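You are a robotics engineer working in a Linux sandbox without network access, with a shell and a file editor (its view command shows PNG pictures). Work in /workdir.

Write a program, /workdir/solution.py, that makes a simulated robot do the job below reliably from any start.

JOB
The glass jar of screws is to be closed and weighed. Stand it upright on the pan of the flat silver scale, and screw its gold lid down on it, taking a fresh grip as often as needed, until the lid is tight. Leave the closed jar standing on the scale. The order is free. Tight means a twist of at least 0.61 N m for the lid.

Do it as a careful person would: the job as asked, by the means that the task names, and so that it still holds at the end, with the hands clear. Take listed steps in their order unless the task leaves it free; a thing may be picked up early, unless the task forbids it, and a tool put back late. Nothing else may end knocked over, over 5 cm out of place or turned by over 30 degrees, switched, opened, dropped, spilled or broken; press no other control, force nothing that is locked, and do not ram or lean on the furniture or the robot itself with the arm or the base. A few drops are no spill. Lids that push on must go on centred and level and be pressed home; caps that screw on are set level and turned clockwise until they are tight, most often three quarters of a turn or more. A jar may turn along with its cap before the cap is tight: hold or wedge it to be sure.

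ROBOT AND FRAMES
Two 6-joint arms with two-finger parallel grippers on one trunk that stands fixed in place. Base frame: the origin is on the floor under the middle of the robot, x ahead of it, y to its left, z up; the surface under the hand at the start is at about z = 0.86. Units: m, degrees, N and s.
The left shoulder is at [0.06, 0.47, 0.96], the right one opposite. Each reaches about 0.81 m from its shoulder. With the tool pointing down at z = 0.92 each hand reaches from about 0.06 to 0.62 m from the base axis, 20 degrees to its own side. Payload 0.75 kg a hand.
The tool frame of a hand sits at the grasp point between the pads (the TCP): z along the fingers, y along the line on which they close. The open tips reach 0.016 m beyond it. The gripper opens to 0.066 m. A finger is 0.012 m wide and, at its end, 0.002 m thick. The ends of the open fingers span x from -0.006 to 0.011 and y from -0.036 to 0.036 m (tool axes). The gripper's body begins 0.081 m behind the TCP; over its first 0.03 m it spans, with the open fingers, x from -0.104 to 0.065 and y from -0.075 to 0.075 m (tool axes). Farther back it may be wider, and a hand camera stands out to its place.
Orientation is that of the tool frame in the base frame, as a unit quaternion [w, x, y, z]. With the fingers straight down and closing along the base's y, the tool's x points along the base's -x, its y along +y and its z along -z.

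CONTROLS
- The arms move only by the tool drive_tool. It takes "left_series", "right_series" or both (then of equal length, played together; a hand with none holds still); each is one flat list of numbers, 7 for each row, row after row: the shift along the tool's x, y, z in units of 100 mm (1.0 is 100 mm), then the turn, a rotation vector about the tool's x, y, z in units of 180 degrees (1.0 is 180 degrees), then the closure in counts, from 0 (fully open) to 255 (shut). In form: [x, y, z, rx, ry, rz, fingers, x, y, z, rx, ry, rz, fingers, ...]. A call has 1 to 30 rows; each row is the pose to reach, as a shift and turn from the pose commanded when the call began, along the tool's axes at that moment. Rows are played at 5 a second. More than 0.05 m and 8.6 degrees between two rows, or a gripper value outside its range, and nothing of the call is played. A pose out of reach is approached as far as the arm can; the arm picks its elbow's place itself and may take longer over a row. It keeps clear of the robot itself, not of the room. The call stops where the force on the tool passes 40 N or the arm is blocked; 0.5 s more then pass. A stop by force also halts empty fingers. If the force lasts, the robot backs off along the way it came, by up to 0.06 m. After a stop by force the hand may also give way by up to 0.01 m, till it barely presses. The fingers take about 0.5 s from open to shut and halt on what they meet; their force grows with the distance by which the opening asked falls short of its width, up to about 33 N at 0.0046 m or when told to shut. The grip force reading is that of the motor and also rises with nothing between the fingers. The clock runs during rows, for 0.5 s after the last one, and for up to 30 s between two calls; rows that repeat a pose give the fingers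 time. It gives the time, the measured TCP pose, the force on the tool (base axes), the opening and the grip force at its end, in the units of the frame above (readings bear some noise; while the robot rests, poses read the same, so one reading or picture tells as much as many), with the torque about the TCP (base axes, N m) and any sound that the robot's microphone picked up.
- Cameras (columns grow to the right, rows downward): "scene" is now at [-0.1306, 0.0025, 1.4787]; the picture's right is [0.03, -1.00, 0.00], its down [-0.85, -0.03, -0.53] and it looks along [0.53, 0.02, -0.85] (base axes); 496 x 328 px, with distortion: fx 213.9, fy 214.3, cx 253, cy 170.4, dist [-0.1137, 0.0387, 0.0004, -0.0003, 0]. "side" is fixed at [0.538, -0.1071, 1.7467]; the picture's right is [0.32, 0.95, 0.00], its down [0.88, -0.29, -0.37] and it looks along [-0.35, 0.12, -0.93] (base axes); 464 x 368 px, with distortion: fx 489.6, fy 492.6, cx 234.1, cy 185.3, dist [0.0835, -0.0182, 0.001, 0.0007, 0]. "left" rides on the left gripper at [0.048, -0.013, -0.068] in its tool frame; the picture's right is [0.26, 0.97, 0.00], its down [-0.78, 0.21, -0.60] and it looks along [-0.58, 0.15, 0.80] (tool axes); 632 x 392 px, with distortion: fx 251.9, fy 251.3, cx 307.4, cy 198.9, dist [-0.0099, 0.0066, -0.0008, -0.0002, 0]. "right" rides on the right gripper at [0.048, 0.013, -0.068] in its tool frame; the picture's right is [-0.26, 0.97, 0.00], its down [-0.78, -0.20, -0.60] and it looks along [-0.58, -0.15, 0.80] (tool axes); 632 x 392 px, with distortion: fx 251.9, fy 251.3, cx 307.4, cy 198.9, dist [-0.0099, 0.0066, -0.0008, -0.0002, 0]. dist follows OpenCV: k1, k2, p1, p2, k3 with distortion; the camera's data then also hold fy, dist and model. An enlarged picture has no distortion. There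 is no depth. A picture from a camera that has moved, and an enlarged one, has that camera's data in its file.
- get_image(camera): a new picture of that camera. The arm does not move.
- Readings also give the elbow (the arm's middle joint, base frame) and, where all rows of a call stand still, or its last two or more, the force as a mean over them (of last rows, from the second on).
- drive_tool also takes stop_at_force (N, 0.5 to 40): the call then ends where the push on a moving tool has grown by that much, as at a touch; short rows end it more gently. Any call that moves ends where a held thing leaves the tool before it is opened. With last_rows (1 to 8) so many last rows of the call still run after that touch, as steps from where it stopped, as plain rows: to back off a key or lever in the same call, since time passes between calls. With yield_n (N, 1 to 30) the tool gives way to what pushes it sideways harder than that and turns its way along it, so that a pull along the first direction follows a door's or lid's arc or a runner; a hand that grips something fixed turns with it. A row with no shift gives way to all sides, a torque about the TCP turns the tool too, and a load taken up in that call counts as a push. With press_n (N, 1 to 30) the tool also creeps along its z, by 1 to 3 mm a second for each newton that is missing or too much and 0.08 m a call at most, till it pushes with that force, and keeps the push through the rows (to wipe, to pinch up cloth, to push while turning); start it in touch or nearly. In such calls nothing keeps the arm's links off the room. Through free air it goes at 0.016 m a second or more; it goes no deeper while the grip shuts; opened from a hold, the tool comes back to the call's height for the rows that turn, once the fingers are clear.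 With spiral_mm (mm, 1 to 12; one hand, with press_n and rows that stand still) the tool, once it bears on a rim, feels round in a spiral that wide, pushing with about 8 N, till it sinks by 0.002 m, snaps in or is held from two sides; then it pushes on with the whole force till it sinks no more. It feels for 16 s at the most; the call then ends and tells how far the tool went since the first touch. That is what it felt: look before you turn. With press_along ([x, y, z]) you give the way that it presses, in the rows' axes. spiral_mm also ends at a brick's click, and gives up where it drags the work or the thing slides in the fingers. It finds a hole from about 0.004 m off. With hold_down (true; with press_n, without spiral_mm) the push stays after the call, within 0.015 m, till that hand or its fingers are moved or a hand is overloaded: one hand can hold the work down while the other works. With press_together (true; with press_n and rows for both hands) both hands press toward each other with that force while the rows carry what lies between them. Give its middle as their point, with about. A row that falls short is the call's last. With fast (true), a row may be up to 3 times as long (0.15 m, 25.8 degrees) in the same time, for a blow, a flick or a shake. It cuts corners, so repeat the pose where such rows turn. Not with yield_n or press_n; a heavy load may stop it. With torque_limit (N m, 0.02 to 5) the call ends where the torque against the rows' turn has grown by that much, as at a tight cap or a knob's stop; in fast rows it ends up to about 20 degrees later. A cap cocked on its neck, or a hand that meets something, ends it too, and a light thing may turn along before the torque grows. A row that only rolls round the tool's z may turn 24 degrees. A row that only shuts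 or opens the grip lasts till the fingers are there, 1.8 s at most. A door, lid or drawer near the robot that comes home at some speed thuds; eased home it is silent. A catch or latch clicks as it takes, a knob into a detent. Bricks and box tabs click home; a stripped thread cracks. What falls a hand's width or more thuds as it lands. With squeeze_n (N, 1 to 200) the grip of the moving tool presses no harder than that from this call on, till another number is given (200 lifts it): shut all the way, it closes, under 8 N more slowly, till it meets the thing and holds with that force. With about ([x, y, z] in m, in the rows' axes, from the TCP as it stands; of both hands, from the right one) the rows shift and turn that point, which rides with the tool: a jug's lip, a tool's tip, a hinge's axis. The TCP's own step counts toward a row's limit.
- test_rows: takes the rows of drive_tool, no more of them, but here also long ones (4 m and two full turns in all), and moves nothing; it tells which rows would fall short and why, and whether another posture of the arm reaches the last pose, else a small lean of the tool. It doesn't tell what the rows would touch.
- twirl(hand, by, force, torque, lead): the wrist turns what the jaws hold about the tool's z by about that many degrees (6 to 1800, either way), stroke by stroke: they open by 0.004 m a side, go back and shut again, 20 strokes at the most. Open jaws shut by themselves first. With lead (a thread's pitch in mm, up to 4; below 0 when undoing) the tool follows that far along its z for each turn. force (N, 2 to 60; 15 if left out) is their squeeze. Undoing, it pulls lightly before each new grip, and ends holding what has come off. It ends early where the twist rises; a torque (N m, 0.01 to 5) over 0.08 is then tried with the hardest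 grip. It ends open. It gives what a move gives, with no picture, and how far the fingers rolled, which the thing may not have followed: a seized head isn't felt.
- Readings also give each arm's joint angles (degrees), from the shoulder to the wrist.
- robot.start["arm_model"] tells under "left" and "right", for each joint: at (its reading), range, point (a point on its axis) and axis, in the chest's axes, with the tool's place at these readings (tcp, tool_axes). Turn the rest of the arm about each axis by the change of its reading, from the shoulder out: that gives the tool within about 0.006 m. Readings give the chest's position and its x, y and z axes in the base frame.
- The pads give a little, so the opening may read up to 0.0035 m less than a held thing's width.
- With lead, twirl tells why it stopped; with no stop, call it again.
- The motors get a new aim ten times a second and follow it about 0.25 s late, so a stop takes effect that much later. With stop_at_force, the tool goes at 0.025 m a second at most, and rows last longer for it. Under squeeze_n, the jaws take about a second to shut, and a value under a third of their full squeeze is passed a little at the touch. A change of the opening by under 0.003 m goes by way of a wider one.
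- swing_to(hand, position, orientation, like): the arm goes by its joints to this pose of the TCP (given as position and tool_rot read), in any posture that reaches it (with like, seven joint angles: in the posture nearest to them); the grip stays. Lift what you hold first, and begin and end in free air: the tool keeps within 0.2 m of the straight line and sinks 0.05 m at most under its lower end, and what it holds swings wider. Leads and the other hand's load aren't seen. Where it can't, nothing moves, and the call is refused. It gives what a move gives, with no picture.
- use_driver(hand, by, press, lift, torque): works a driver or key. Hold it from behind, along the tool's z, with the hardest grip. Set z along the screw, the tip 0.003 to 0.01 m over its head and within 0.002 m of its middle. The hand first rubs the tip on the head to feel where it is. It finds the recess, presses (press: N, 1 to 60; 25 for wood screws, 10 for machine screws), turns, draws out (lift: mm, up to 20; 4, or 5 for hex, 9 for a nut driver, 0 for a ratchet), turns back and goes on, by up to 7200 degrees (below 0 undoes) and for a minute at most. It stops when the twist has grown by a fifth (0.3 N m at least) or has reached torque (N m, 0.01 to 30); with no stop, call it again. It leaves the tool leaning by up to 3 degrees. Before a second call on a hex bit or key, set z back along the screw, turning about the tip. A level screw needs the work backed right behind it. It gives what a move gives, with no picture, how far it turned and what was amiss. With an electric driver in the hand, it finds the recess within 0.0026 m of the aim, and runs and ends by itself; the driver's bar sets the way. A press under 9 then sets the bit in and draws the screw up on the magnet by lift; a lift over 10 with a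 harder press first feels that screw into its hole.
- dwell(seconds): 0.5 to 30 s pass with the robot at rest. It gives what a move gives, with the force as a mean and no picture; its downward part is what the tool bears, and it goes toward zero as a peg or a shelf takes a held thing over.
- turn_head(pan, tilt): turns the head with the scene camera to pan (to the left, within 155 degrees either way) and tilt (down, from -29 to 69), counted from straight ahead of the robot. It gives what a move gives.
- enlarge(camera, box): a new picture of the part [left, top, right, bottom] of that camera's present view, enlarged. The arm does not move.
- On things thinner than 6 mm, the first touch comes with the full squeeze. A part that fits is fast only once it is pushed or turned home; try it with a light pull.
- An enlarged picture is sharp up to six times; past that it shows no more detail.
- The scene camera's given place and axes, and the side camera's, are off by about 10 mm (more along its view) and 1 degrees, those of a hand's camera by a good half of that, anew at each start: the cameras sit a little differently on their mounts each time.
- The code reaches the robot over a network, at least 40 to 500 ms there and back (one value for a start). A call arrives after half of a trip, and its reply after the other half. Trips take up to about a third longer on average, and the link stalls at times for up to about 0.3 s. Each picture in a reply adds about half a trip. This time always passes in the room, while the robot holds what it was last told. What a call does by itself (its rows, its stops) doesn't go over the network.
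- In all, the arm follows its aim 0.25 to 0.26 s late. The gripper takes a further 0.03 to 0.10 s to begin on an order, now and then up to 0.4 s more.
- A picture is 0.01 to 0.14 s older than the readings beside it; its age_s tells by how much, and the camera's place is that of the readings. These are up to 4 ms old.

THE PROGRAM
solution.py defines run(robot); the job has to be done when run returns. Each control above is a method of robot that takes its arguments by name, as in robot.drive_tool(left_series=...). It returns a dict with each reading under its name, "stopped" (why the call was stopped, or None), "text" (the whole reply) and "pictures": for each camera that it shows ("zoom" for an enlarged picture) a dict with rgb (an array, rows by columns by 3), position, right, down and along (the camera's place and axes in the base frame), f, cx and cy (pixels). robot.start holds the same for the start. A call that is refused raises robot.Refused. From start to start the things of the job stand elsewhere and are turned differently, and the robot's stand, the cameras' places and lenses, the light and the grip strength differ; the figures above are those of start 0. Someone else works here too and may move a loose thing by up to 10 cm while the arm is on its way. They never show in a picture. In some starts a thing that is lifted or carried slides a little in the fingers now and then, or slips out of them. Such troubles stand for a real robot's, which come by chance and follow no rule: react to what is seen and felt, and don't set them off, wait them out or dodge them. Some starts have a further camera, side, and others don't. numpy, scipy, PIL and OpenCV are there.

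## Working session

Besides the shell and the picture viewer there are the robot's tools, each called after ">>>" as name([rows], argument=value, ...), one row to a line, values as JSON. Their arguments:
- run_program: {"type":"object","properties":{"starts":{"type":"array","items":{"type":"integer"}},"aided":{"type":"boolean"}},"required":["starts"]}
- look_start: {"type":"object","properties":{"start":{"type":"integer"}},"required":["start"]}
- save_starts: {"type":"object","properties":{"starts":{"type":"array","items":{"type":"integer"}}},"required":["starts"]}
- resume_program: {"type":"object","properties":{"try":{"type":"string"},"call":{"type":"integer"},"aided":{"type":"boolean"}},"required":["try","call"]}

Start 0 reads:
clock: 0.0
left_position: [0.2878, 0.0399, 1.1027]
left_tool_rot: [-0.003, 0.001, 1.0, 0.006]
left_force: [1.2, -2.6, 1.5]
left_ft_torque: [0.05, 0.01, -0.04]
left_gripper_width: 0.0659
left_grasp_force: 0.0
left_joint angles: [62.1, 34.2, 0.0, 30.6, 0.0, 116.0, 61.9]
left_elbow: [0.162, 0.2772, 1.175]
right_position: [0.3193, -0.2701, 1.1056]
right_tool_rot: [-0.003, -0.001, 1.0, -0.002]
right_force: [0.0, 0.8, -0.8]
right_ft_torque: [-0.03, -0.02, -0.01]
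right_gripper_width: 0.0659
right_grasp_force: 0.0
right_joint angles: [37.6, -5.2, 0.0, 87.3, 0.1, 98.4, 37.4]
right_elbow: [0.0849, -0.4509, 1.264]
chest position: [-0.0, 0.0001, 0.96]
chest axes: [[1.0, 0.0, 0.0], [0.0, 1.0, 0.0], [0.0, 0.0, 1.0]]
head pan, tilt: [1.9, 58.3]
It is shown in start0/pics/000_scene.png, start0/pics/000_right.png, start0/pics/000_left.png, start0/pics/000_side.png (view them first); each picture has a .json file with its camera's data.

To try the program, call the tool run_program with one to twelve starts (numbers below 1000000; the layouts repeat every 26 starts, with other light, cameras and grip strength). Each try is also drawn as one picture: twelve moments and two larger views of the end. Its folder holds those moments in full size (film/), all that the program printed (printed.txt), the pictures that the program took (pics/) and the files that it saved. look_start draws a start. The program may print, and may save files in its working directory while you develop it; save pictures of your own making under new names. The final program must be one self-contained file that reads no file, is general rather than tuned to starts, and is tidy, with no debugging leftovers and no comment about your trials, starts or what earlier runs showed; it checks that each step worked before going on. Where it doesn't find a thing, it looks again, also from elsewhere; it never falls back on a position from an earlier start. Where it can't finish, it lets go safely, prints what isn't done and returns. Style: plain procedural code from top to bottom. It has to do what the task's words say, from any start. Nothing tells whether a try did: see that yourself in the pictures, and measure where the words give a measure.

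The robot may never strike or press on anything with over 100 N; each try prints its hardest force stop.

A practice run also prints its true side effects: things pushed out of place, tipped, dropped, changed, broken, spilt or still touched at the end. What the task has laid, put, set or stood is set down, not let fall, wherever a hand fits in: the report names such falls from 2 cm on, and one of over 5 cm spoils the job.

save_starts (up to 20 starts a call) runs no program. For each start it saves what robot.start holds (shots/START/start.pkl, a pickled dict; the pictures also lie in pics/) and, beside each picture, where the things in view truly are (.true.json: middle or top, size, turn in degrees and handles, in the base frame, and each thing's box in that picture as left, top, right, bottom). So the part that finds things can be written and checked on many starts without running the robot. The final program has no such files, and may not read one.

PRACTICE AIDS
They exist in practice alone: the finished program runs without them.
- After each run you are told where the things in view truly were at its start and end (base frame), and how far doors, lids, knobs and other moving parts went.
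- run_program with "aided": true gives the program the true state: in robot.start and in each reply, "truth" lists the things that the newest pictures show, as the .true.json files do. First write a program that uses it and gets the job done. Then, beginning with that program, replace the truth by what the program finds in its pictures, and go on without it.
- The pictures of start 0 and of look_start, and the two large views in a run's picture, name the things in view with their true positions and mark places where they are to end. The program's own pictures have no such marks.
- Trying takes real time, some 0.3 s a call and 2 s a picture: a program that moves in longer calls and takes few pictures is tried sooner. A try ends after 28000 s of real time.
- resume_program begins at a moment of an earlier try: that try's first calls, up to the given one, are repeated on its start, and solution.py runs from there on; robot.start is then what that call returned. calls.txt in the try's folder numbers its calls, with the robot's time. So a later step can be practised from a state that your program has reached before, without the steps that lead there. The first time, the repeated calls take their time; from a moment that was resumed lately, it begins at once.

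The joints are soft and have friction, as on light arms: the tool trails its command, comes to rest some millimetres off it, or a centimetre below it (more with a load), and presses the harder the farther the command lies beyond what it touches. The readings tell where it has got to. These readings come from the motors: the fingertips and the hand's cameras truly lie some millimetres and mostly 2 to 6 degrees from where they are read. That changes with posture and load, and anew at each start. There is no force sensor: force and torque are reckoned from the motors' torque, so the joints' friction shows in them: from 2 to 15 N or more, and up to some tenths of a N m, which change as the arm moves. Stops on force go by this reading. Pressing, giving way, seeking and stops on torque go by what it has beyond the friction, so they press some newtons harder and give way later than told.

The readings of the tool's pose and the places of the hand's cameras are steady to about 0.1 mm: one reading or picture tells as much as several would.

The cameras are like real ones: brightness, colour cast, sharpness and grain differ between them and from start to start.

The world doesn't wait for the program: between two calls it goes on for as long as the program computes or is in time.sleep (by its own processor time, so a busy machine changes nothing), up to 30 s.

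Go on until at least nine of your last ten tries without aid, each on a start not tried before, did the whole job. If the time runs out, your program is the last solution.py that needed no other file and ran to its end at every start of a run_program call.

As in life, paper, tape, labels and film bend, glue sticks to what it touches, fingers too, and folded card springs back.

```bash
cd /workdir; ls -laR . | head -50; cat start0/pics/*.json; nproc; free -g; python3 -c "import cv2, scipy, numpy; print(cv2.__version__, scipy.__version__, numpy.__version__)"
```

```text
.:
total 16
drwxr-xr-x  4 agent agent 4096 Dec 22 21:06 .
drwxr-xr-x 22 root  root  4096 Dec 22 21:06 ..
drwxr-xr-x  2 agent agent 4096 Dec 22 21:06 pics
drwxr-xr-x  3 agent agent 4096 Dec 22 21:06 start0

./pics:
total 8
drwxr-xr-x 2 agent agent 4096 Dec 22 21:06 .
drwxr-xr-x 4 agent agent 4096 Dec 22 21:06 ..

./start0:
total 12
drwxr-xr-x 3 agent agent 4096 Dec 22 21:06 .
drwxr-xr-x 4 agent agent 4096 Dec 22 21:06 ..
drwxr-xr-x 2 agent agent 4096 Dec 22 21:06 pics

./start0/pics:
total 1188
drwxr-xr-x 2 agent agent   4096 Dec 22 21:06 .
drwxr-xr-x 3 agent agent   4096 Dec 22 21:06 ..
-rw-r--r-- 1 agent agent    276 Jan  1  1970 000_left.json
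-rw-r--r-- 1 agent agent 299378 Jan  1  1970 000_left.png
-rw-r--r-- 1 agent agent    281 Jan  1  1970 000_right.json
-rw-r--r-- 1 agent agent 342083 Jan  1  1970 000_right.png
-rw-r--r-- 1 agent agent    278 Jan  1  1970 000_scene.json
-rw-r--r-- 1 agent agent 261791 Jan  1  1970 000_scene.png
-rw-r--r-- 1 agent agent    273 Jan  1  1970 000_side.json
-rw-r--r-- 1 agent agent 281979 Jan  1  1970 000_side.png
{"position": [0.2409, 0.0276, 1.1709], "right": [-0.2538, 0.9672, 0.0126], "down": [0.7796, 0.1968, 0.5946], "along": [0.5726, 0.1607, -0.8039], "f": 251.9, "cx": 307.4, "cy": 198.9, "fy": 251.3, "dist": [-0.0099, 0.0066, -0.0008, -0.0002, 0], "model": "radial", "age_s": 0.1}{"position": [0.2718, -0.2568, 1.1738], "right": [0.2539, 0.9672, -0.0051], "down": [0.7799, -0.2017, 0.5925], "along": [0.5721, -0.1544, -0.8056], "f": 251.9, "cx": 307.4, "cy": 198.9, "fy": 251.3, "dist": [-0.0099, 0.0066, -0.0008, -0.0002, 0], "model": "radial", "age_s": 0.105}{"position": [-0.1306, 0.0025, 1.4787], "right": [0.0338, -0.9994, 0.0], "down": [-0.8504, -0.0287, -0.5254], "along": [0.5251, 0.0177, -0.8508], "f": 213.9, "cx": 253.0, "cy": 170.4, "fy": 214.3, "dist": [-0.1137, 0.0387, 0.0004, -0.0003, 0], "model": "radial", "age_s": 0.108}{"position": [0.538, -0.1071, 1.7467], "right": [0.3165, 0.9486, 0.0], "down": [0.8802, -0.2937, -0.3727], "along": [-0.3536, 0.118, -0.9279], "f": 489.6, "cx": 234.1, "cy": 185.3, "fy": 492.6, "dist": [0.0835, -0.0182, 0.001, 0.0007, 0], "model": "radial", "age_s": 0.105}2
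               total        used        free      shared  buff/cache   available
Mem:               3           0           3           0           0           3
Swap:              0           0           0
4.12.0 1.16.1 2.3.5
```

View /workdir/start0/pics/000_scene.png

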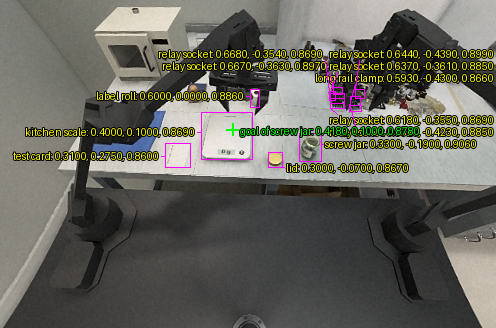

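View /workdir/start0/pics/000_right.png

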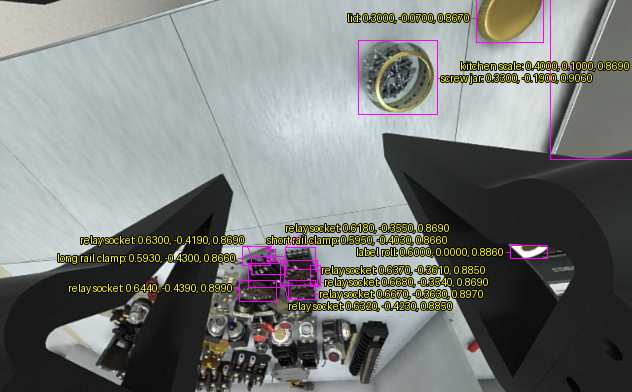

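View /workdir/start0/pics/000_left.png

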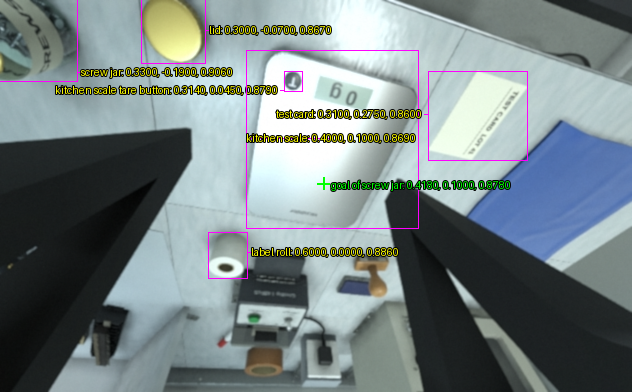

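View /workdir/start0/pics/000_side.png

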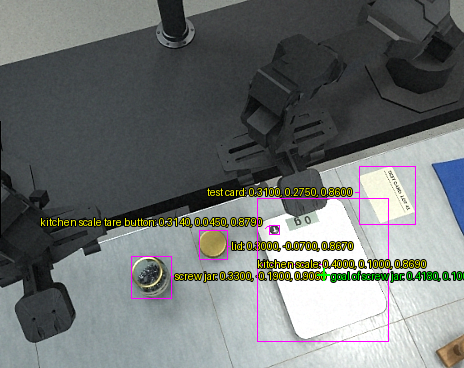

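>>> save_starts(starts=[0,1,2,3,4,5,6,7,8,9,10,11,12,13,14,15,16,17,18,19])

```text
shots/0: start.pkl, pics/000_scene.true.json, pics/000_right.true.json, pics/000_left.true.json, pics/000_side.true.json
shots/1: start.pkl, pics/000_scene.true.json, pics/000_right.true.json, pics/000_left.true.json, pics/000_side.true.json
shots/2: start.pkl, pics/000_scene.true.json, pics/000_right.true.json, pics/000_left.true.json, pics/000_side.true.json
shots/3: start.pkl, pics/000_scene.true.json, pics/000_right.true.json, pics/000_left.true.json, pics/000_side.true.json
shots/4: start.pkl, pics/000_scene.true.json, pics/000_right.true.json, pics/000_left.true.json, pics/000_side.true.json
shots/5: start.pkl, pics/000_scene.true.json, pics/000_right.true.json, pics/000_left.true.json, pics/000_side.true.json
shots/6: start.pkl, pics/000_scene.true.json, pics/000_right.true.json, pics/000_left.true.json, pics/000_side.true.json
shots/7: start.pkl, pics/000_scene.true.json, pics/000_right.true.json, pics/000_left.true.json, pics/000_side.true.json
shots/8: start.pkl, pics/000_scene.true.json, pics/000_right.true.json, pics/000_left.true.json, pics/000_side.true.json
shots/9: start.pkl, pics/000_scene.true.json, pics/000_right.true.json, pics/000_left.true.json, pics/000_side.true.json
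shots/10: start.pkl, pics/000_scene.true.json, pics/000_right.true.json, pics/000_left.true.json, pics/000_side.true.json
shots/11: start.pkl, pics/000_scene.true.json, pics/000_right.true.json, pics/000_left.true.json, pics/000_side.true.json
shots/12: start.pkl, pics/000_scene.true.json, pics/000_right.true.json, pics/000_left.true.json, pics/000_side.true.json
shots/13: start.pkl, pics/000_scene.true.json, pics/000_right.true.json, pics/000_left.true.json, pics/000_side.true.json
shots/14: start.pkl, pics/000_scene.true.json, pics/000_right.true.json, pics/000_left.true.json, pics/000_side.true.json
shots/15: start.pkl, pics/000_scene.true.json, pics/000_right.true.json, pics/000_left.true.json, pics/000_side.true.json
shots/16: start.pkl, pics/000_scene.true.json, pics/000_right.true.json, pics/000_left.true.json, pics/000_side.true.json
shots/17: start.pkl, pics/000_scene.true.json, pics/000_right.true.json, pics/000_left.true.json, pics/000_side.true.json
shots/18: start.pkl, pics/000_scene.true.json, pics/000_right.true.json, pics/000_left.true.json, pics/000_side.true.json
shots/19: start.pkl, pics/000_scene.true.json, pics/000_right.true.json, pics/000_left.true.json, pics/000_side.true.json
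```

```bash
cd /workdir; cat shots/0/pics/000_left.true.json; echo; python3 -c "
import pickle
d=pickle.load(open('shots/0/start.pkl','rb'))
for k,v in d.items():
    if k=='pictures':
        for c,p in v.items(): print(c,{a:(b if a!='rgb' else b.shape) for a,b in p.items()})
    else: print(k,repr(v))
"; ls shots/0/pics
```

```text
{"time_s": 0.0, "things": [{"name": "screw jar", "centre": [0.33, -0.19, 0.906], "size": [0.06, 0.06, 0.093], "yaw": 150.0, "tilt": 0, "foot_top_z": [0.86, 0.953], "box": [-23, -5, 77, 81]}, {"name": "kitchen scale pan", "top": [0.418, 0.1, 0.878], "size": [0.146, 0.14], "yaw": -90.0}, {"name": "kitchen scale tare button", "centre": [0.314, 0.045, 0.879], "handles": [[0.314, 0.045, 0.881]], "moves": "slides", "axis": [0.0, 0.0, -1.0], "now": -0.0, "shut_open": [0.0, 0.002], "box": [284, 71, 302, 91]}, {"name": "lid", "centre": [0.3, -0.07, 0.867], "size": [0.051, 0.051, 0.015], "yaw": -90.0, "tilt": 0, "foot_top_z": [0.86, 0.875], "box": [141, -1, 205, 63]}, {"name": "kitchen scale", "centre": [0.4, 0.1, 0.869], "size": [0.17, 0.22, 0.018], "yaw": -90.0, "tilt": 0, "foot_top_z": [0.86, 0.878], "box": [246, 50, 418, 228]}, {"name": "test card", "centre": [0.31, 0.275, 0.86], "size": [0.1, 0.07, 0.0], "yaw": 0.0, "tilt": 0, "foot_top_z": [0.86, 0.86], "box": [428, 71, 527, 160]}, {"name": "label roll", "centre": [0.6, 0.0, 0.886], "size": [0.054, 0.054, 0.052], "yaw": -90.0, "tilt": 0, "foot_top_z": [0.86, 0.912], "box": [208, 232, 247, 278]}, {"name": "short rail clamp", "centre": [0.595, -0.403, 0.866], "size": [0.017, 0.021, 0.01], "yaw": -81.0, "tilt": 0, "foot_top_z": [0.861, 0.871]}, {"name": "relay socket", "centre": [0.618, -0.355, 0.869], "size": [0.043, 0.05, 0.016], "yaw": -89.0, "tilt": 0, "foot_top_z": [0.861, 0.877]}, {"name":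 "long rail clamp", "centre": [0.593, -0.43, 0.866], "size": [0.057, 0.036, 0.01], "yaw": -90.0, "tilt": 0, "foot_top_z": [0.861, 0.871]}, {"name": "relay socket", "centre": [0.637, -0.361, 0.885], "size": [0.043, 0.05, 0.016], "yaw": -50.0, "tilt": 0, "foot_top_z": [0.877, 0.893]}, {"name": "relay socket", "centre": [0.632, -0.423, 0.885], "size": [0.043, 0.05, 0.016], "yaw": -70.0, "tilt": 0, "foot_top_z": [0.877, 0.893]}, {"name": "relay socket", "centre": [0.667, -0.363, 0.897], "size": [0.043, 0.05, 0.016], "yaw": -106.0, "tilt": 21, "foot_top_z": [0.878, 0.916]}, {"name": "relay socket", "centre": [0.63, -0.419, 0.869], "size": [0.043, 0.05, 0.016], "yaw": -67.0, "tilt": 0, "foot_top_z": [0.861, 0.877]}, {"name": "relay socket", "centre": [0.644, -0.439, 0.899], "size": [0.043, 0.05, 0.016], "yaw": 117.0, "tilt": 164, "foot_top_z": [0.885, 0.914]}, {"name": "relay socket", "centre": [0.668, -0.354, 0.869], "size": [0.043, 0.05, 0.016], "yaw": -89.0, "tilt": 0, "foot_top_z": [0.861, 0.877]}]}
stopped None
text 'clock: 0.0\nleft_position: [0.2878, 0.0399, 1.1027]\nleft_tool_rot: [-0.003, 0.001, 1.0, 0.006]\nleft_force: [1.2, -2.6, 1.5]\nleft_ft_torque: [0.05, 0.01, -0.04]\nleft_gripper_width: 0.0659\nleft_grasp_force: 0.0\nleft_joint angles: [62.1, 34.2, 0.0, 30.6, 0.0, 116.0, 61.9]\nleft_elbow: [0.162, 0.2772, 1.175]\nright_position: [0.3193, -0.2701, 1.1056]\nright_tool_rot: [-0.003, -0.001, 1.0, -0.002]\nright_force: [0.0, 0.8, -0.8]\nright_ft_torque: [-0.03, -0.02, -0.01]\nright_gripper_width: 0.0659\nright_grasp_force: 0.0\nright_joint angles: [37.6, -5.2, 0.0, 87.3, 0.1, 98.4, 37.4]\nright_elbow: [0.0849, -0.4509, 1.264]\nchest position: [-0.0, 0.0001, 0.96]\nchest axes: [[1.0, 0.0, 0.0], [0.0, 1.0, 0.0], [0.0, 0.0, 1.0]]\nhead pan, tilt: [1.9, 58.3]'
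clock 0.0
left_position [0.2878, 0.0399, 1.1027]
left_tool_rot [-0.003, 0.001, 1.0, 0.006]
left_force [1.2, -2.6, 1.5]
left_ft_torque [0.05, 0.01, -0.04]
left_gripper_width 0.0659
left_grasp_force 0.0
left_joint angles [62.1, 34.2, 0.0, 30.6, 0.0, 116.0, 61.9]
left_elbow [0.162, 0.2772, 1.175]
right_position [0.3193, -0.2701, 1.1056]
right_tool_rot [-0.003, -0.001, 1.0, -0.002]
right_force [0.0, 0.8, -0.8]
right_ft_torque [-0.03, -0.02, -0.01]
right_gripper_width 0.0659
right_grasp_force 0.0
right_joint angles [37.6, -5.2, 0.0, 87.3, 0.1, 98.4, 37.4]
right_elbow [0.0849, -0.4509, 1.264]
chest position [-0.0, 0.0001, 0.96]
chest axes [[1.0, 0.0, 0.0], [0.0, 1.0, 0.0], [0.0, 0.0, 1.0]]
head pan, tilt [1.9, 58.3]
scene {'position': array([-0.1306,  0.0025,  1.4787]), 'right': array([ 0.0338, -0.9994,  0.    ]), 'down': array([-0.8504, -0.0287, -0.5254]), 'along': array([ 0.5251,  0.0177, -0.8508]), 'f': 213.9, 'cx': 253.0, 'cy': 170.4, 'fy': 214.3, 'dist': array([-0.1137,  0.0387,  0.0004, -0.0003,  0.    ]), 'model': 'radial', 'age_s': 0.108, 'rgb': (328, 496, 3)}
right {'position': array([ 0.2718, -0.2568,  1.1738]), 'right': array([ 0.2539,  0.9672, -0.0051]), 'down': array([ 0.7799, -0.2017,  0.5925]), 'along': array([ 0.5721, -0.1544, -0.8056]), 'f': 251.9, 'cx': 307.4, 'cy': 198.9, 'fy': 251.3, 'dist': array([-0.0099,  0.0066, -0.0008, -0.0002,  0.    ]), 'model': 'radial', 'age_s': 0.105, 'rgb': (392, 632, 3)}
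left {'position': array([0.2409, 0.0276, 1.1709]), 'right': array([-0.2538,  0.9672,  0.0126]), 'down': array([0.7796, 0.1968, 0.5946]), 'along': array([ 0.5726,  0.1607, -0.8039]), 'f': 251.9, 'cx': 307.4, 'cy': 198.9, 'fy': 251.3, 'dist': array([-0.0099,  0.0066, -0.0008, -0.0002,  0.    ]), 'model': 'radial', 'age_s': 0.1, 'rgb': (392, 632, 3)}
side {'position': array([ 0.538 , -0.1071,  1.7467]), 'right': array([0.3165, 0.9486, 0.    ]), 'down': array([ 0.8802, -0.2937, -0.3727]), 'along': array([-0.3536,  0.118 , -0.9279]), 'f': 489.6, 'cx': 234.1, 'cy': 185.3, 'fy': 492.6, 'dist': array([ 0.0835, -0.0182,  0.001 ,  0.0007,  0.    ]), 'model': 'radial', 'age_s': 0.105, 'rgb': (368, 464, 3)}
arm_model {'left': {'at': [62.09, 34.22, 0.0, 30.55, 0.05, 116.02, 61.95], 'range': [[-175.0, 175.0], [-104.0, 70.0], [0.0, 0.0], [2.0, 178.0], [-175.0, 175.0], [-105.0, 126.0], [-175.0, 175.0]], 'point': [[0.06, 0.47, -0.0481], [0.06, 0.47, 0.0], [0.06, 0.47, 0.0], [0.162, 0.2774, 0.2146], [0.2467, 0.1175, 0.2998], [0.289, 0.0376, 0.3425], [0.2883, 0.0388, 0.2377]], 'axis': [[0.0, 0.0, -1.0], [0.8837, 0.468, 0.0], [0.0, 0.0, 0.0], [0.8837, 0.468, 0.0], [-0.4234, 0.7994, -0.4263], [0.8839, 0.4677, -0.0007], [0.0071, -0.0118, 0.9999]], 'slides': [False, False, False, False, False, False, False], 'tcp': [0.2877, 0.0399, 0.1427], 'tool_axes': [[-1.0, 0.002, 0.0063], [0.0021, 0.9999, 0.0118], [-0.0063, 0.0118, -0.9999]]}, 'right': {'at': [37.57, -5.25, 0.0, 87.32, 0.11, 98.4, 37.4], 'range': [[-175.0, 175.0], [-104.0, 70.0], [0.0, 0.0], [2.0, 178.0], [-175.0, 175.0], [-105.0, 126.0], [-175.0, 175.0]], 'point': [[0.06, -0.47, -0.048], [0.06, -0.47, 0.0], [0.06, -0.47, 0.0], [0.0853, -0.4506, 0.3042], [0.2423, -0.3298, 0.3318], [0.3208, -0.2694, 0.3456], [0.32, -0.2698, 0.2408]], 'axis':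 [[0.0, 0.0, 1.0], [-0.6097, 0.7926, 0.0], [0.0, 0.0, 0.0], [-0.6097, 0.7926, 0.0], [0.785, 0.6039, 0.138], [-0.6099, 0.7925, 0.0018], [-0.0075, -0.0035, -1.0]], 'slides': [False, False, False, False, False, False, False], 'tcp': [0.3193, -0.2701, 0.1458], 'tool_axes': [[-1.0, -0.0024, 0.0068], [-0.0024, 1.0, -0.0035], [-0.0067, -0.0035, -1.0]]}}
000_left.json
000_left.png
000_left.true.json
000_right.json
000_right.png
000_right.true.json
000_scene.json
000_scene.png
000_scene.true.json
000_side.json
000_side.png
000_side.true.json
```

```bash
cd /workdir; python3 -c "
import pickle,json,glob
for s in range(20):
    d=pickle.load(open(f'shots/{s}/start.pkl','rb'))
    print(s,d['left_position'],d['right_position'],d['chest position'],d['head pan, tilt'],list(d['pictures']))
"
```

```text
0 [0.2878, 0.0399, 1.1027] [0.3193, -0.2701, 1.1056] [-0.0, 0.0001, 0.96] [1.9, 58.3] ['scene', 'right', 'left', 'side']
1 [0.277, 0.0884, 1.1044] [0.308, -0.7385, 1.0945] [-0.0001, -0.0001, 0.9601] [22.4, 43.1] ['scene', 'right', 'left', 'side']
2 [0.2874, 0.042, 1.1028] [0.298, -0.1915, 1.1045] [-0.0002, -0.0001, 0.9601] [-12.6, 51.3] ['scene', 'right', 'left', 'side']
3 [0.2808, 0.0726, 1.1037] [0.2972, -0.1923, 1.1055] [-0.0001, -0.0, 0.9601] [-16.4, 65.1] ['scene', 'right', 'left', 'side']
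4 [0.288, 0.0358, 1.1033] [0.3193, -0.2708, 1.1055] [-0.0001, 0.0, 0.96] [1.6, 59.4] ['scene', 'right', 'left', 'side']
5 [0.3967, 0.4696, 1.122] [0.3508, -0.407, 1.1261] [-0.0, -0.0001, 0.96] [-4.2, 57.3] ['scene', 'right', 'left', 'side']
6 [0.2735, 0.0984, 1.1036] [0.2973, -0.7479, 1.0944] [-0.0, -0.0, 0.96] [8.1, 39.8] ['scene', 'right', 'left', 'side']
7 [0.2803, 0.0758, 1.1032] [0.2612, -0.1262, 1.1045] [-0.0, 0.0, 0.9602] [15.3, 40.2] ['scene', 'right', 'left', 'side']
8 [0.2842, 0.0611, 1.1242] [0.337, -0.2481, 1.1051] [-0.0, 0.0002, 0.96] [1.9, 56.9] ['scene', 'right', 'left', 'side']
9 [0.2889, 0.0299, 1.1035] [0.2989, -0.2933, 1.1879] [-0.0, -0.0, 0.96] [-12.5, 46.2] ['scene', 'right', 'left', 'side']
10 [0.2687, 0.11, 1.1042] [0.269, -0.1084, 1.1254] [0.0001, -0.0001, 0.9601] [-1.9, 42.9] ['scene', 'right', 'left', 'side']
11 [0.2896, 0.0281, 1.0999] [0.3258, -0.2625, 1.105] [0.0, -0.0001, 0.9597] [-10.5, 62.5] ['scene', 'right', 'left', 'side']
12 [0.288, 0.0391, 1.1027] [0.2772, -0.2212, 1.1416] [-0.0002, 0.0, 0.9601] [9.3, 50.1] ['scene', 'right', 'left', 'side']
13 [0.2756, 0.0911, 1.1036] [0.3154, -0.162, 1.1044] [-0.0, -0.0001, 0.96] [-15.9, 39.1] ['scene', 'right', 'left', 'side']
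14 [0.3972, 0.4706, 1.1329] [0.2772, -0.2212, 1.1381] [0.0001, 0.0, 0.9601] [-16.2, 51.6] ['scene', 'right', 'left', 'side']
15 [0.3964, 0.4697, 1.1015] [0.3106, -0.3497, 1.1059] [0.0, 0.0, 0.9599] [-4.9, 49.3] ['scene', 'right', 'left', 'side']
16 [0.2886, 0.0343, 1.1029] [0.2767, -0.2221, 1.136] [-0.0001, -0.0001, 0.96] [-3.5, 36.8] ['scene', 'right', 'left', 'side']
17 [0.2633, 0.1225, 1.13] [0.2747, -0.0928, 1.1035] [-0.0001, 0.0002, 0.9601] [19.7, 38.6] ['scene', 'right', 'left', 'side']
18 [0.3002, 0.4698, 1.1483] [0.322, -0.3255, 1.1526] [-0.0002, 0.0001, 0.9601] [3.5, 56.9] ['scene', 'right', 'left', 'side']
19 [0.2874, 0.0422, 1.1028] [0.2982, -0.1917, 1.1052] [0.0, -0.0001, 0.96] [8.6, 57.1] ['scene', 'right', 'left', 'side']
```

>>> save_starts(starts=[20,21,22,23,24,25,26,27,28,29,30,31,32,33,34,35,36,37,38,39])

```text
shots/20: start.pkl, pics/000_scene.true.json, pics/000_right.true.json, pics/000_left.true.json, pics/000_side.true.json
shots/21: start.pkl, pics/000_scene.true.json, pics/000_right.true.json, pics/000_left.true.json, pics/000_side.true.json
shots/22: start.pkl, pics/000_scene.true.json, pics/000_right.true.json, pics/000_left.true.json, pics/000_side.true.json
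shots/23: start.pkl, pics/000_scene.true.json, pics/000_right.true.json, pics/000_left.true.json, pics/000_side.true.json
shots/24: start.pkl, pics/000_scene.true.json, pics/000_right.true.json, pics/000_left.true.json, pics/000_side.true.json
shots/25: start.pkl, pics/000_scene.true.json, pics/000_right.true.json, pics/000_left.true.json, pics/000_side.true.json
shots/26: start.pkl, pics/000_scene.true.json, pics/000_right.true.json, pics/000_left.true.json, pics/000_side.true.json
shots/27: start.pkl, pics/000_scene.true.json, pics/000_right.true.json, pics/000_left.true.json, pics/000_side.true.json
shots/28: start.pkl, pics/000_scene.true.json, pics/000_right.true.json, pics/000_left.true.json, pics/000_side.true.json
shots/29: start.pkl, pics/000_scene.true.json, pics/000_right.true.json, pics/000_left.true.json, pics/000_side.true.json
shots/30: start.pkl, pics/000_scene.true.json, pics/000_right.true.json, pics/000_left.true.json, pics/000_side.true.json
shots/31: start.pkl, pics/000_scene.true.json, pics/000_right.true.json, pics/000_left.true.json, pics/000_side.true.json
shots/32: start.pkl, pics/000_scene.true.json, pics/000_right.true.json, pics/000_left.true.json, pics/000_side.true.json
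shots/33: start.pkl, pics/000_scene.true.json, pics/000_right.true.json, pics/000_left.true.json, pics/000_side.true.json
shots/34: start.pkl, pics/000_scene.true.json, pics/000_right.true.json, pics/000_left.true.json, pics/000_side.true.json
shots/35: start.pkl, pics/000_scene.true.json, pics/000_right.true.json, pics/000_left.true.json, pics/000_side.true.json
shots/36: start.pkl, pics/000_scene.true.json, pics/000_right.true.json, pics/000_left.true.json, pics/000_side.true.json
shots/37: start.pkl, pics/000_scene.true.json, pics/000_right.true.json, pics/000_left.true.json, pics/000_side.true.json
shots/38: start.pkl, pics/000_scene.true.json, pics/000_right.true.json, pics/000_left.true.json, pics/000_side.true.json
shots/39: start.pkl, pics/000_scene.true.json, pics/000_right.true.json, pics/000_left.true.json, pics/000_side.true.json
```

```bash
cd /workdir; mkdir -p dev; cat > dev/common.py <<'E'
import pickle,json,glob,numpy as np,cv2
def load(s):
    d=pickle.load(open(f'/workdir/shots/{s}/start.pkl','rb'))
    T={}
    for f in glob.glob(f'/workdir/shots/{s}/pics/*.true.json'):
        for t in json.load(open(f))['things']:
            T[t['name']]=t
    return d,T
E
cd dev; python3 -c "
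from common import *
for s in range(40):
    d,T=load(s)
    g=lambda n,k:T.get(n,{}).get(k)
    print(s,'jar',g('screw jar','centre'),g('screw jar','size'),g('screw jar','tilt'),'lid',g('lid','centre'),g('lid','size'),g('lid','tilt'),'scale',g('kitchen scale','centre'),g('kitchen scale','size'),g('kitchen scale','yaw'),g('kitchen scale pan','top'),'side' in d['pictures'])
names=set()
for s in range(40):
    d,T=load(s); names|=set(T)
    print(s,sorted(T), d['arm_model']['left']['point'][0],d['arm_model']['right']['point'][0])
"
```

```text
0 jar [0.33, -0.19, 0.906] [0.06, 0.06, 0.093] 0 lid [0.3, -0.07, 0.867] [0.051, 0.051, 0.015] 0 scale [0.4, 0.1, 0.869] [0.17, 0.22, 0.018] -90.0 [0.418, 0.1, 0.878] True
1 jar [0.514, -0.104, 0.906] [0.06, 0.06, 0.093] 0 lid [0.35, -0.02, 0.867] [0.051, 0.051, 0.015] 0 scale [0.45, 0.15, 0.869] [0.17, 0.22, 0.018] -90.0 [0.468, 0.15, 0.878] True
2 jar [0.372, -0.142, 0.906] [0.06, 0.06, 0.093] 0 lid [0.3, -0.02, 0.867] [0.051, 0.051, 0.015] 0 scale [0.4, 0.15, 0.869] [0.17, 0.22, 0.018] -90.0 [0.418, 0.15, 0.878] True
3 jar [0.289, -0.159, 0.906] [0.06, 0.06, 0.093] 0 lid [0.3, -0.02, 0.867] [0.051, 0.051, 0.015] 0 scale [0.4, 0.15, 0.869] [0.17, 0.22, 0.018] -90.0 [0.418, 0.15, 0.878] True
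4 jar [0.344, -0.19, 0.906] [0.06, 0.06, 0.093] 0 lid [0.3, -0.02, 0.867] [0.051, 0.051, 0.015] 0 scale [0.4, 0.15, 0.869] [0.17, 0.22, 0.018] -90.0 [0.418, 0.15, 0.878] True
5 jar [0.328, -0.248, 0.906] [0.06, 0.06, 0.093] 0 lid None None None scale None None None [0.418, 0.1, 0.878] True
6 jar [0.513, -0.107, 0.906] [0.06, 0.06, 0.093] 0 lid [0.4, -0.07, 0.867] [0.051, 0.051, 0.015] 0 scale [0.5, 0.1, 0.869] [0.17, 0.22, 0.018] -90.0 [0.518, 0.1, 0.878] True
7 jar [0.423, -0.081, 0.906] [0.06, 0.06, 0.093] 0 lid [0.3, -0.07, 0.867] [0.051, 0.051, 0.015] 0 scale [0.4, 0.1, 0.869] [0.17, 0.22, 0.018] -90.0 [0.418, 0.1, 0.878] True
8 jar [0.281, -0.16, 0.906] [0.06, 0.06, 0.093] 0 lid [0.3, -0.02, 0.867] [0.051, 0.051, 0.015] 0 scale [0.4, 0.15, 0.869] [0.17, 0.22, 0.018] -90.0 [0.418, 0.15, 0.878] True
9 jar [0.412, -0.213, 0.906] [0.06, 0.06, 0.093] 0 lid [0.3, -0.07, 0.867] [0.051, 0.051, 0.015] 0 scale [0.4, 0.1, 0.869] [0.17, 0.22, 0.018] -90.0 [0.418, 0.1, 0.878] True
10 jar [0.491, -0.024, 0.906] [0.06, 0.06, 0.093] 0 lid [0.3, 0.03, 0.867] [0.051, 0.051, 0.015] 0 scale [0.4, 0.2, 0.869] [0.17, 0.22, 0.018] -90.0 [0.418, 0.2, 0.878] True
11 jar [0.294, -0.151, 0.906] [0.06, 0.06, 0.093] 0 lid [0.3, -0.07, 0.867] [0.051, 0.051, 0.015] 0 scale [0.4, 0.1, 0.869] [0.17, 0.22, 0.018] -90.0 [0.418, 0.1, 0.878] True
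12 jar [0.313, -0.183, 0.906] [0.06, 0.06, 0.093] 0 lid [0.3, -0.07, 0.867] [0.051, 0.051, 0.015] 0 scale [0.4, 0.1, 0.869] [0.17, 0.22, 0.018] -90.0 [0.418, 0.1, 0.878] True
13 jar [0.425, -0.046, 0.906] [0.06, 0.06, 0.093] 0 lid [0.3, -0.07, 0.867] [0.051, 0.051, 0.015] 0 scale [0.4, 0.1, 0.869] [0.17, 0.22, 0.018] -90.0 [0.418, 0.1, 0.878] True
14 jar [0.307, -0.194, 0.906] [0.06, 0.06, 0.093] 0 lid [0.3, -0.02, 0.867] [0.051, 0.051, 0.015] 0 scale [0.4, 0.15, 0.869] [0.17, 0.22, 0.018] -90.0 [0.418, 0.15, 0.878] True
15 jar [0.396, -0.242, 0.906] [0.06, 0.06, 0.093] 0 lid [0.35, -0.12, 0.867] [0.051, 0.051, 0.015] 0 scale None None None [0.468, 0.05, 0.878] True
16 jar [0.429, -0.248, 0.906] [0.06, 0.06, 0.093] 0 lid [0.35, -0.07, 0.867] [0.051, 0.051, 0.015] 0 scale [0.45, 0.1, 0.869] [0.17, 0.22, 0.018] -90.0 [0.468, 0.1, 0.878] True
17 jar [0.485, -0.031, 0.906] [0.06, 0.06, 0.093] 0 lid [0.3, -0.02, 0.867] [0.051, 0.051, 0.015] 0 scale [0.4, 0.15, 0.869] [0.17, 0.22, 0.018] -90.0 [0.418, 0.15, 0.878] True
18 jar [0.444, -0.218, 0.906] [0.06, 0.06, 0.093] 0 lid [0.3, -0.07, 0.867] [0.051, 0.051, 0.015] 0 scale None None None [0.418, 0.1, 0.878] True
19 jar [0.443, -0.107, 0.906] [0.06, 0.06, 0.093] 0 lid [0.3, -0.12, 0.867] [0.051, 0.051, 0.015] 0 scale [0.4, 0.05, 0.869] [0.17, 0.22, 0.018] -90.0 [0.418, 0.05, 0.878] True
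20 jar [0.262, -0.159, 0.906] [0.06, 0.06, 0.093] 0 lid [0.3, -0.07, 0.867] [0.051, 0.051, 0.015] 0 scale None None None [0.418, 0.1, 0.878] True
21 jar [0.417, 0.009, 0.906] [0.06, 0.06, 0.093] 0 lid [0.3, -0.02, 0.867] [0.051, 0.051, 0.015] 0 scale [0.4, 0.15, 0.869] [0.17, 0.22, 0.018] -90.0 [0.418, 0.15, 0.878] True
22 jar [0.396, -0.151, 0.906] [0.06, 0.06, 0.093] 0 lid [0.3, -0.07, 0.867] [0.051, 0.051, 0.015] 0 scale [0.4, 0.1, 0.869] [0.17, 0.22, 0.018] -90.0 [0.418, 0.1, 0.878] True
23 jar [0.327, -0.185, 0.906] [0.06, 0.06, 0.093] 0 lid [0.3, -0.07, 0.867] [0.051, 0.051, 0.015] 0 scale [0.4, 0.1, 0.869] [0.17, 0.22, 0.018] -90.0 [0.418, 0.1, 0.878] True
24 jar [0.287, -0.241, 0.906] [0.06, 0.06, 0.093] 0 lid None None None scale None None None [0.418, 0.1, 0.878] True
25 jar [0.426, -0.164, 0.906] [0.06, 0.06, 0.093] 0 lid [0.3, -0.02, 0.867] [0.051, 0.051, 0.015] 0 scale [0.4, 0.15, 0.869] [0.17, 0.22, 0.018] -90.0 [0.418, 0.15, 0.878] True
26 jar [0.33, -0.19, 0.906] [0.06, 0.06, 0.093] 0 lid [0.3, -0.07, 0.867] [0.051, 0.051, 0.015] 0 scale None None None [0.418, 0.1, 0.878] True
27 jar [0.514, -0.104, 0.906] [0.06, 0.06, 0.093] 0 lid [0.35, -0.02, 0.867] [0.051, 0.051, 0.015] 0 scale [0.45, 0.15, 0.869] [0.17, 0.22, 0.018] -90.0 [0.468, 0.15, 0.878] True
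28 jar [0.372, -0.142, 0.906] [0.06, 0.06, 0.093] 0 lid [0.3, -0.02, 0.867] [0.051, 0.051, 0.015] 0 scale [0.4, 0.15, 0.869] [0.17, 0.22, 0.018] -90.0 [0.418, 0.15, 0.878] True
29 jar [0.289, -0.159, 0.906] [0.06, 0.06, 0.093] 0 lid [0.3, -0.02, 0.867] [0.051, 0.051, 0.015] 0 scale [0.4, 0.15, 0.869] [0.17, 0.22, 0.018] -90.0 [0.418, 0.15, 0.878] True
30 jar [0.344, -0.19, 0.906] [0.06, 0.06, 0.093] 0 lid [0.3, -0.02, 0.867] [0.051, 0.051, 0.015] 0 scale [0.4, 0.15, 0.869] [0.17, 0.22, 0.018] -90.0 [0.418, 0.15, 0.878] True
31 jar [0.328, -0.248, 0.906] [0.06, 0.06, 0.093] 0 lid [0.3, -0.07, 0.867] [0.051, 0.051, 0.015] 0 scale None None None [0.418, 0.1, 0.878] True
32 jar [0.513, -0.107, 0.906] [0.06, 0.06, 0.093] 0 lid [0.4, -0.07, 0.867] [0.051, 0.051, 0.015] 0 scale [0.5, 0.1, 0.869] [0.17, 0.22, 0.018] -90.0 [0.518, 0.1, 0.878] True
33 jar [0.423, -0.081, 0.906] [0.06, 0.06, 0.093] 0 lid [0.3, -0.07, 0.867] [0.051, 0.051, 0.015] 0 scale [0.4, 0.1, 0.869] [0.17, 0.22, 0.018] -90.0 [0.418, 0.1, 0.878] True
34 jar [0.281, -0.16, 0.906] [0.06, 0.06, 0.093] 0 lid [0.3, -0.02, 0.867] [0.051, 0.051, 0.015] 0 scale [0.4, 0.15, 0.869] [0.17, 0.22, 0.018] -90.0 [0.418, 0.15, 0.878] True
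35 jar [0.412, -0.213, 0.906] [0.06, 0.06, 0.093] 0 lid [0.3, -0.07, 0.867] [0.051, 0.051, 0.015] 0 scale None None None [0.418, 0.1, 0.878] True
36 jar [0.491, -0.024, 0.906] [0.06, 0.06, 0.093] 0 lid [0.3, 0.03, 0.867] [0.051, 0.051, 0.015] 0 scale [0.4, 0.2, 0.869] [0.17, 0.22, 0.018] -90.0 [0.418, 0.2, 0.878] True
37 jar [0.294, -0.151, 0.906] [0.06, 0.06, 0.093] 0 lid [0.3, -0.07, 0.867] [0.051, 0.051, 0.015] 0 scale None None None [0.418, 0.1, 0.878] True
38 jar [0.313, -0.183, 0.906] [0.06, 0.06, 0.093] 0 lid [0.3, -0.07, 0.867] [0.051, 0.051, 0.015] 0 scale [0.4, 0.1, 0.869] [0.17, 0.22, 0.018] -90.0 [0.418, 0.1, 0.878] True
39 jar [0.425, -0.046, 0.906] [0.06, 0.06, 0.093] 0 lid [0.3, -0.07, 0.867] [0.051, 0.051, 0.015] 0 scale [0.4, 0.1, 0.869] [0.17, 0.22, 0.018] -90.0 [0.418, 0.1, 0.878] True
0 ['kitchen scale', 'kitchen scale pan', 'kitchen scale tare button', 'label roll', 'lid', 'long rail clamp', 'relay socket', 'screw jar', 'short rail clamp', 'test card'] [0.06, 0.47, -0.0481] [0.06, -0.47, -0.048]
1 ['kitchen scale', 'kitchen scale pan', 'kitchen scale tare button', 'label roll', 'lid', 'pale nylon housing', 'screw bag', 'screw jar', 'test card', 'tubular connector', 'yellowed nylon housing'] [0.06, 0.47, -0.0481] [0.06, -0.47, -0.0481]
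2 ['kitchen scale', 'kitchen scale pan', 'kitchen scale tare button', 'label roll', 'lid', 'long rail clamp', 'relay socket', 'screw jar', 'short rail clamp', 'test card'] [0.06, 0.47, -0.0481] [0.06, -0.47, -0.048]
3 ['kitchen scale', 'kitchen scale pan', 'kitchen scale tare button', 'label roll', 'lid', 'long rail clamp', 'relay socket', 'screw jar', 'short rail clamp', 'test card'] [0.06, 0.47, -0.0481] [0.06, -0.47, -0.048]
4 ['grey terminal block with a red wire', 'kitchen scale', 'kitchen scale pan', 'kitchen scale tare button', 'label roll', 'lid', 'long rail clamp', 'relay socket', 'screw jar', 'short rail clamp', 'test card'] [0.06, 0.47, -0.0481] [0.06, -0.47, -0.048]
5 ['dryer door', 'dryer heat dial', 'grey terminal block with a red wire', 'kitchen scale pan', 'long rail clamp', 'microfibre cloth', 'relay socket', 'rubber stamp', 'screw jar', 'short rail clamp', 'test card'] [0.06, 0.47, -0.0481] [0.06, -0.47, -0.048]
6 ['kitchen scale', 'kitchen scale pan', 'kitchen scale tare button', 'lid', 'screw jar', 'test card'] [0.06, 0.47, -0.0481] [0.06, -0.47, -0.048]
7 ['kitchen scale', 'kitchen scale pan', 'kitchen scale tare button', 'label roll', 'lid', 'rubber stamp', 'screw jar', 'test card'] [0.06, 0.47, -0.048] [0.06, -0.47, -0.0481]
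8 ['grey terminal block with a red wire', 'kitchen scale', 'kitchen scale pan', 'kitchen scale tare button', 'label roll', 'lid', 'long rail clamp', 'relay socket', 'screw jar', 'short rail clamp', 'test card'] [0.06, 0.47, -0.0481] [0.06, -0.47, -0.048]
9 ['kitchen scale', 'kitchen scale pan', 'kitchen scale tare button', 'label roll', 'lid', 'screw jar', 'test card'] [0.06, 0.47, -0.048] [0.06, -0.47, -0.0481]
10 ['kitchen scale', 'kitchen scale pan', 'kitchen scale tare button', 'label roll', 'lid', 'screw jar', 'test card'] [0.06, 0.47, -0.048] [0.06, -0.47, -0.0481]
11 ['kitchen scale', 'kitchen scale pan', 'kitchen scale tare button', 'label roll', 'lid', 'long rail clamp', 'relay socket', 'screw jar', 'short rail clamp', 'test card'] [0.06, 0.47, -0.048] [0.06, -0.47, -0.0481]
12 ['kitchen scale', 'kitchen scale pan', 'kitchen scale tare button', 'label roll', 'lid', 'rubber stamp', 'screw jar', 'test card'] [0.06, 0.47, -0.048] [0.06, -0.47, -0.0481]
13 ['kitchen scale', 'kitchen scale pan', 'kitchen scale tare button', 'label roll', 'lid', 'relay socket', 'rubber stamp', 'screw jar', 'short rail clamp', 'test card'] [0.06, 0.47, -0.0481] [0.06, -0.47, -0.048]
14 ['dryer door', 'dryer heat dial', 'dryer heat switch', 'ink pad', 'kitchen scale', 'kitchen scale pan', 'kitchen scale tare button', 'lid', 'long rail clamp', 'microfibre cloth', 'relay socket', 'rubber stamp', 'screw jar', 'short rail clamp', 'test card'] [0.06, 0.47, -0.0481] [0.06, -0.47, -0.048]
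15 ['dryer door', 'dryer heat dial', 'dryer heat switch', 'kitchen scale pan', 'kitchen scale tare button', 'lid', 'long rail clamp', 'microfibre cloth', 'relay socket', 'rubber stamp', 'screw jar', 'short rail clamp', 'test card'] [0.06, 0.47, -0.0481] [0.06, -0.47, -0.048]
16 ['kitchen scale', 'kitchen scale pan', 'kitchen scale tare button', 'label roll', 'lid', 'screw jar', 'test card'] [0.06, 0.47, -0.0481] [0.06, -0.47, -0.048]
17 ['kitchen scale', 'kitchen scale pan', 'kitchen scale tare button', 'label roll', 'lid', 'rubber stamp', 'screw jar', 'test card'] [0.06, 0.47, -0.048] [0.06, -0.47, -0.0481]
18 ['grey terminal block with a red wire', 'kitchen scale pan', 'lid', 'long rail clamp', 'microfibre cloth', 'relay socket', 'screw jar', 'short rail clamp', 'test card'] [0.06, 0.47, -0.0481] [0.06, -0.47, -0.048]
19 ['kitchen scale', 'kitchen scale pan', 'kitchen scale tare button', 'label roll', 'lid', 'printer power switch', 'rubber stamp', 'screw jar', 'test card'] [0.06, 0.47, -0.0481] [0.06, -0.47, -0.048]
20 ['kitchen scale pan', 'kitchen scale tare button', 'lid', 'long rail clamp', 'microfibre cloth', 'relay socket', 'screw jar', 'short rail clamp', 'test card'] [0.06, 0.47, -0.048] [0.06, -0.47, -0.0481]
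21 ['kitchen scale', 'kitchen scale pan', 'kitchen scale tare button', 'label roll', 'lid', 'screw jar', 'test card'] [0.06, 0.47, -0.0481] [0.06, -0.47, -0.048]
22 ['kitchen scale', 'kitchen scale pan', 'kitchen scale tare button', 'label roll', 'lid', 'rubber stamp', 'screw jar', 'test card'] [0.06, 0.47, -0.0481] [0.06, -0.47, -0.048]
23 ['kitchen scale', 'kitchen scale pan', 'kitchen scale tare button', 'label roll', 'lid', 'long rail clamp', 'relay socket', 'rubber stamp', 'screw jar', 'short rail clamp', 'test card'] [0.06, 0.47, -0.0481] [0.06, -0.47, -0.048]
24 ['dryer door', 'dryer heat dial', 'grey terminal block with a red wire', 'kitchen scale pan', 'long rail clamp', 'microfibre cloth', 'relay socket', 'rubber stamp', 'screw jar', 'short rail clamp', 'test card'] [0.06, 0.47, -0.0481] [0.06, -0.47, -0.048]
25 ['kitchen scale', 'kitchen scale pan', 'kitchen scale tare button', 'label roll', 'lid', 'long rail clamp', 'relay socket', 'screw jar', 'short rail clamp', 'test card'] [0.06, 0.47, -0.0481] [0.06, -0.47, -0.048]
26 ['kitchen scale pan', 'kitchen scale tare button', 'lid', 'long rail clamp', 'microfibre cloth', 'relay socket', 'rubber stamp', 'screw jar', 'short rail clamp', 'test card'] [0.06, 0.47, -0.0481] [0.06, -0.47, -0.048]
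27 ['kitchen scale', 'kitchen scale pan', 'kitchen scale tare button', 'label roll', 'lid', 'screw jar', 'test card'] [0.06, 0.47, -0.048] [0.06, -0.47, -0.0481]
28 ['kitchen scale', 'kitchen scale pan', 'kitchen scale tare button', 'label roll', 'lid', 'long rail clamp', 'relay socket', 'screw jar', 'short rail clamp', 'test card'] [0.06, 0.47, -0.0481] [0.06, -0.47, -0.048]
29 ['kitchen scale', 'kitchen scale pan', 'kitchen scale tare button', 'label roll', 'lid', 'long rail clamp', 'relay socket', 'screw jar', 'short rail clamp', 'test card'] [0.06, 0.47, -0.0481] [0.06, -0.47, -0.048]
30 ['grey terminal block with a red wire', 'kitchen scale', 'kitchen scale pan', 'kitchen scale tare button', 'label roll', 'lid', 'long rail clamp', 'relay socket', 'screw jar', 'short rail clamp', 'test card'] [0.06, 0.47, -0.0481] [0.06, -0.47, -0.048]
31 ['kitchen scale pan', 'kitchen scale tare button', 'lid', 'long rail clamp', 'microfibre cloth', 'relay socket', 'screw jar', 'short rail clamp', 'test card'] [0.06, 0.47, -0.0481] [0.06, -0.47, -0.048]
32 ['kitchen scale', 'kitchen scale pan', 'kitchen scale tare button', 'lid', 'screw jar', 'test card'] [0.06, 0.47, -0.0481] [0.06, -0.47, -0.048]
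33 ['kitchen scale', 'kitchen scale pan', 'kitchen scale tare button', 'label roll', 'lid', 'long rail clamp', 'relay socket', 'rubber stamp', 'screw jar', 'short rail clamp', 'test card'] [0.06, 0.47, -0.048] [0.06, -0.47, -0.0481]
34 ['grey terminal block with a red wire', 'kitchen scale', 'kitchen scale pan', 'kitchen scale tare button', 'label roll', 'lid', 'long rail clamp', 'relay socket', 'screw jar', 'short rail clamp', 'test card'] [0.06, 0.47, -0.048] [0.06, -0.47, -0.0481]
35 ['dryer door', 'dryer heat dial', 'dryer heat switch', 'kitchen scale pan', 'lid', 'long rail clamp', 'microfibre cloth', 'relay socket', 'rubber stamp', 'screw jar', 'short rail clamp', 'test card'] [0.06, 0.47, -0.0481] [0.06, -0.47, -0.048]
36 ['kitchen scale', 'kitchen scale pan', 'kitchen scale tare button', 'label roll', 'lid', 'screw jar', 'test card'] [0.06, 0.47, -0.048] [0.06, -0.47, -0.0481]
37 ['kitchen scale pan', 'kitchen scale tare button', 'lid', 'long rail clamp', 'microfibre cloth', 'relay socket', 'screw jar', 'short rail clamp', 'test card'] [0.06, 0.47, -0.048] [0.06, -0.47, -0.0481]
38 ['grey terminal block with a red wire', 'kitchen scale', 'kitchen scale pan', 'kitchen scale tare button', 'label roll', 'lid', 'long rail clamp', 'relay socket', 'screw jar', 'short rail clamp', 'test card'] [0.06, 0.47, -0.0481] [0.06, -0.47, -0.048]
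39 ['kitchen scale', 'kitchen scale pan', 'kitchen scale tare button', 'label roll', 'lid', 'rubber stamp', 'screw jar', 'test card'] [0.06, 0.47, -0.048] [0.06, -0.47, -0.0481]
```

```bash
cd /workdir/dev; python3 -c "
from common import *
ims=[]
for s in range(12):
    d,T=load(s); im=d['pictures']['scene']['rgb'].copy(); cv2.putText(im,str(s),(5,20),0,0.7,(255,0,0),2); ims.append(cv2.resize(im,(496,328)))
    print(s,{c:(p['rgb'].shape,p['f'],p['model']) for c,p in d['pictures'].items()})
g=np.vstack([np.hstack(ims[i:i+3]) for i in range(0,12,3)])
cv2.imwrite('a.png',g[:,:,::-1])
"
```

```text
0 {'scene': ((328, 496, 3), 213.9, 'radial'), 'right': ((392, 632, 3), 251.9, 'radial'), 'left': ((392, 632, 3), 251.9, 'radial'), 'side': ((368, 464, 3), 489.6, 'radial')}
1 {'scene': ((328, 496, 3), 226.1, 'radial'), 'right': ((392, 632, 3), 251.9, 'radial'), 'left': ((392, 632, 3), 251.9, 'radial'), 'side': ((368, 464, 3), 489.6, 'radial')}
2 {'scene': ((328, 496, 3), 231.4, 'radial'), 'right': ((392, 632, 3), 251.9, 'radial'), 'left': ((392, 632, 3), 251.9, 'radial'), 'side': ((368, 464, 3), 489.6, 'radial')}
3 {'scene': ((328, 496, 3), 219.9, 'radial'), 'right': ((392, 632, 3), 251.9, 'radial'), 'left': ((392, 632, 3), 251.9, 'radial'), 'side': ((368, 464, 3), 383.7, 'radial')}
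4 {'scene': ((328, 496, 3), 267.4, 'radial'), 'right': ((392, 632, 3), 251.9, 'radial'), 'left': ((392, 632, 3), 251.9, 'radial'), 'side': ((368, 464, 3), 489.6, 'radial')}
5 {'scene': ((328, 496, 3), 273.2, 'radial'), 'right': ((392, 632, 3), 251.9, 'radial'), 'left': ((392, 632, 3), 251.9, 'radial'), 'side': ((368, 464, 3), 347.5, 'radial')}
6 {'scene': ((328, 496, 3), 296.4, 'radial'), 'right': ((392, 632, 3), 251.9, 'radial'), 'left': ((392, 632, 3), 251.9, 'radial'), 'side': ((368, 464, 3), 489.6, 'radial')}
7 {'scene': ((328, 496, 3), 255.6, 'radial'), 'right': ((392, 632, 3), 251.9, 'radial'), 'left': ((392, 632, 3), 251.9, 'radial'), 'side': ((368, 464, 3), 489.6, 'radial')}
8 {'scene': ((328, 496, 3), 218.4, 'radial'), 'right': ((392, 632, 3), 251.9, 'radial'), 'left': ((392, 632, 3), 251.9, 'radial'), 'side': ((368, 464, 3), 489.6, 'radial')}
9 {'scene': ((328, 496, 3), 261.2, 'radial'), 'right': ((392, 632, 3), 251.9, 'radial'), 'left': ((392, 632, 3), 251.9, 'radial'), 'side': ((368, 464, 3), 442.9, 'radial')}
10 {'scene': ((328, 496, 3), 287.5, 'radial'), 'right': ((392, 632, 3), 251.9, 'radial'), 'left': ((392, 632, 3), 251.9, 'radial'), 'side': ((368, 464, 3), 489.6, 'radial')}
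11 {'scene': ((328, 496, 3), 218.1, 'radial'), 'right': ((392, 632, 3), 251.9, 'radial'), 'left': ((392, 632, 3), 251.9, 'radial'), 'side': ((368, 464, 3), 402.1, 'radial')}
```

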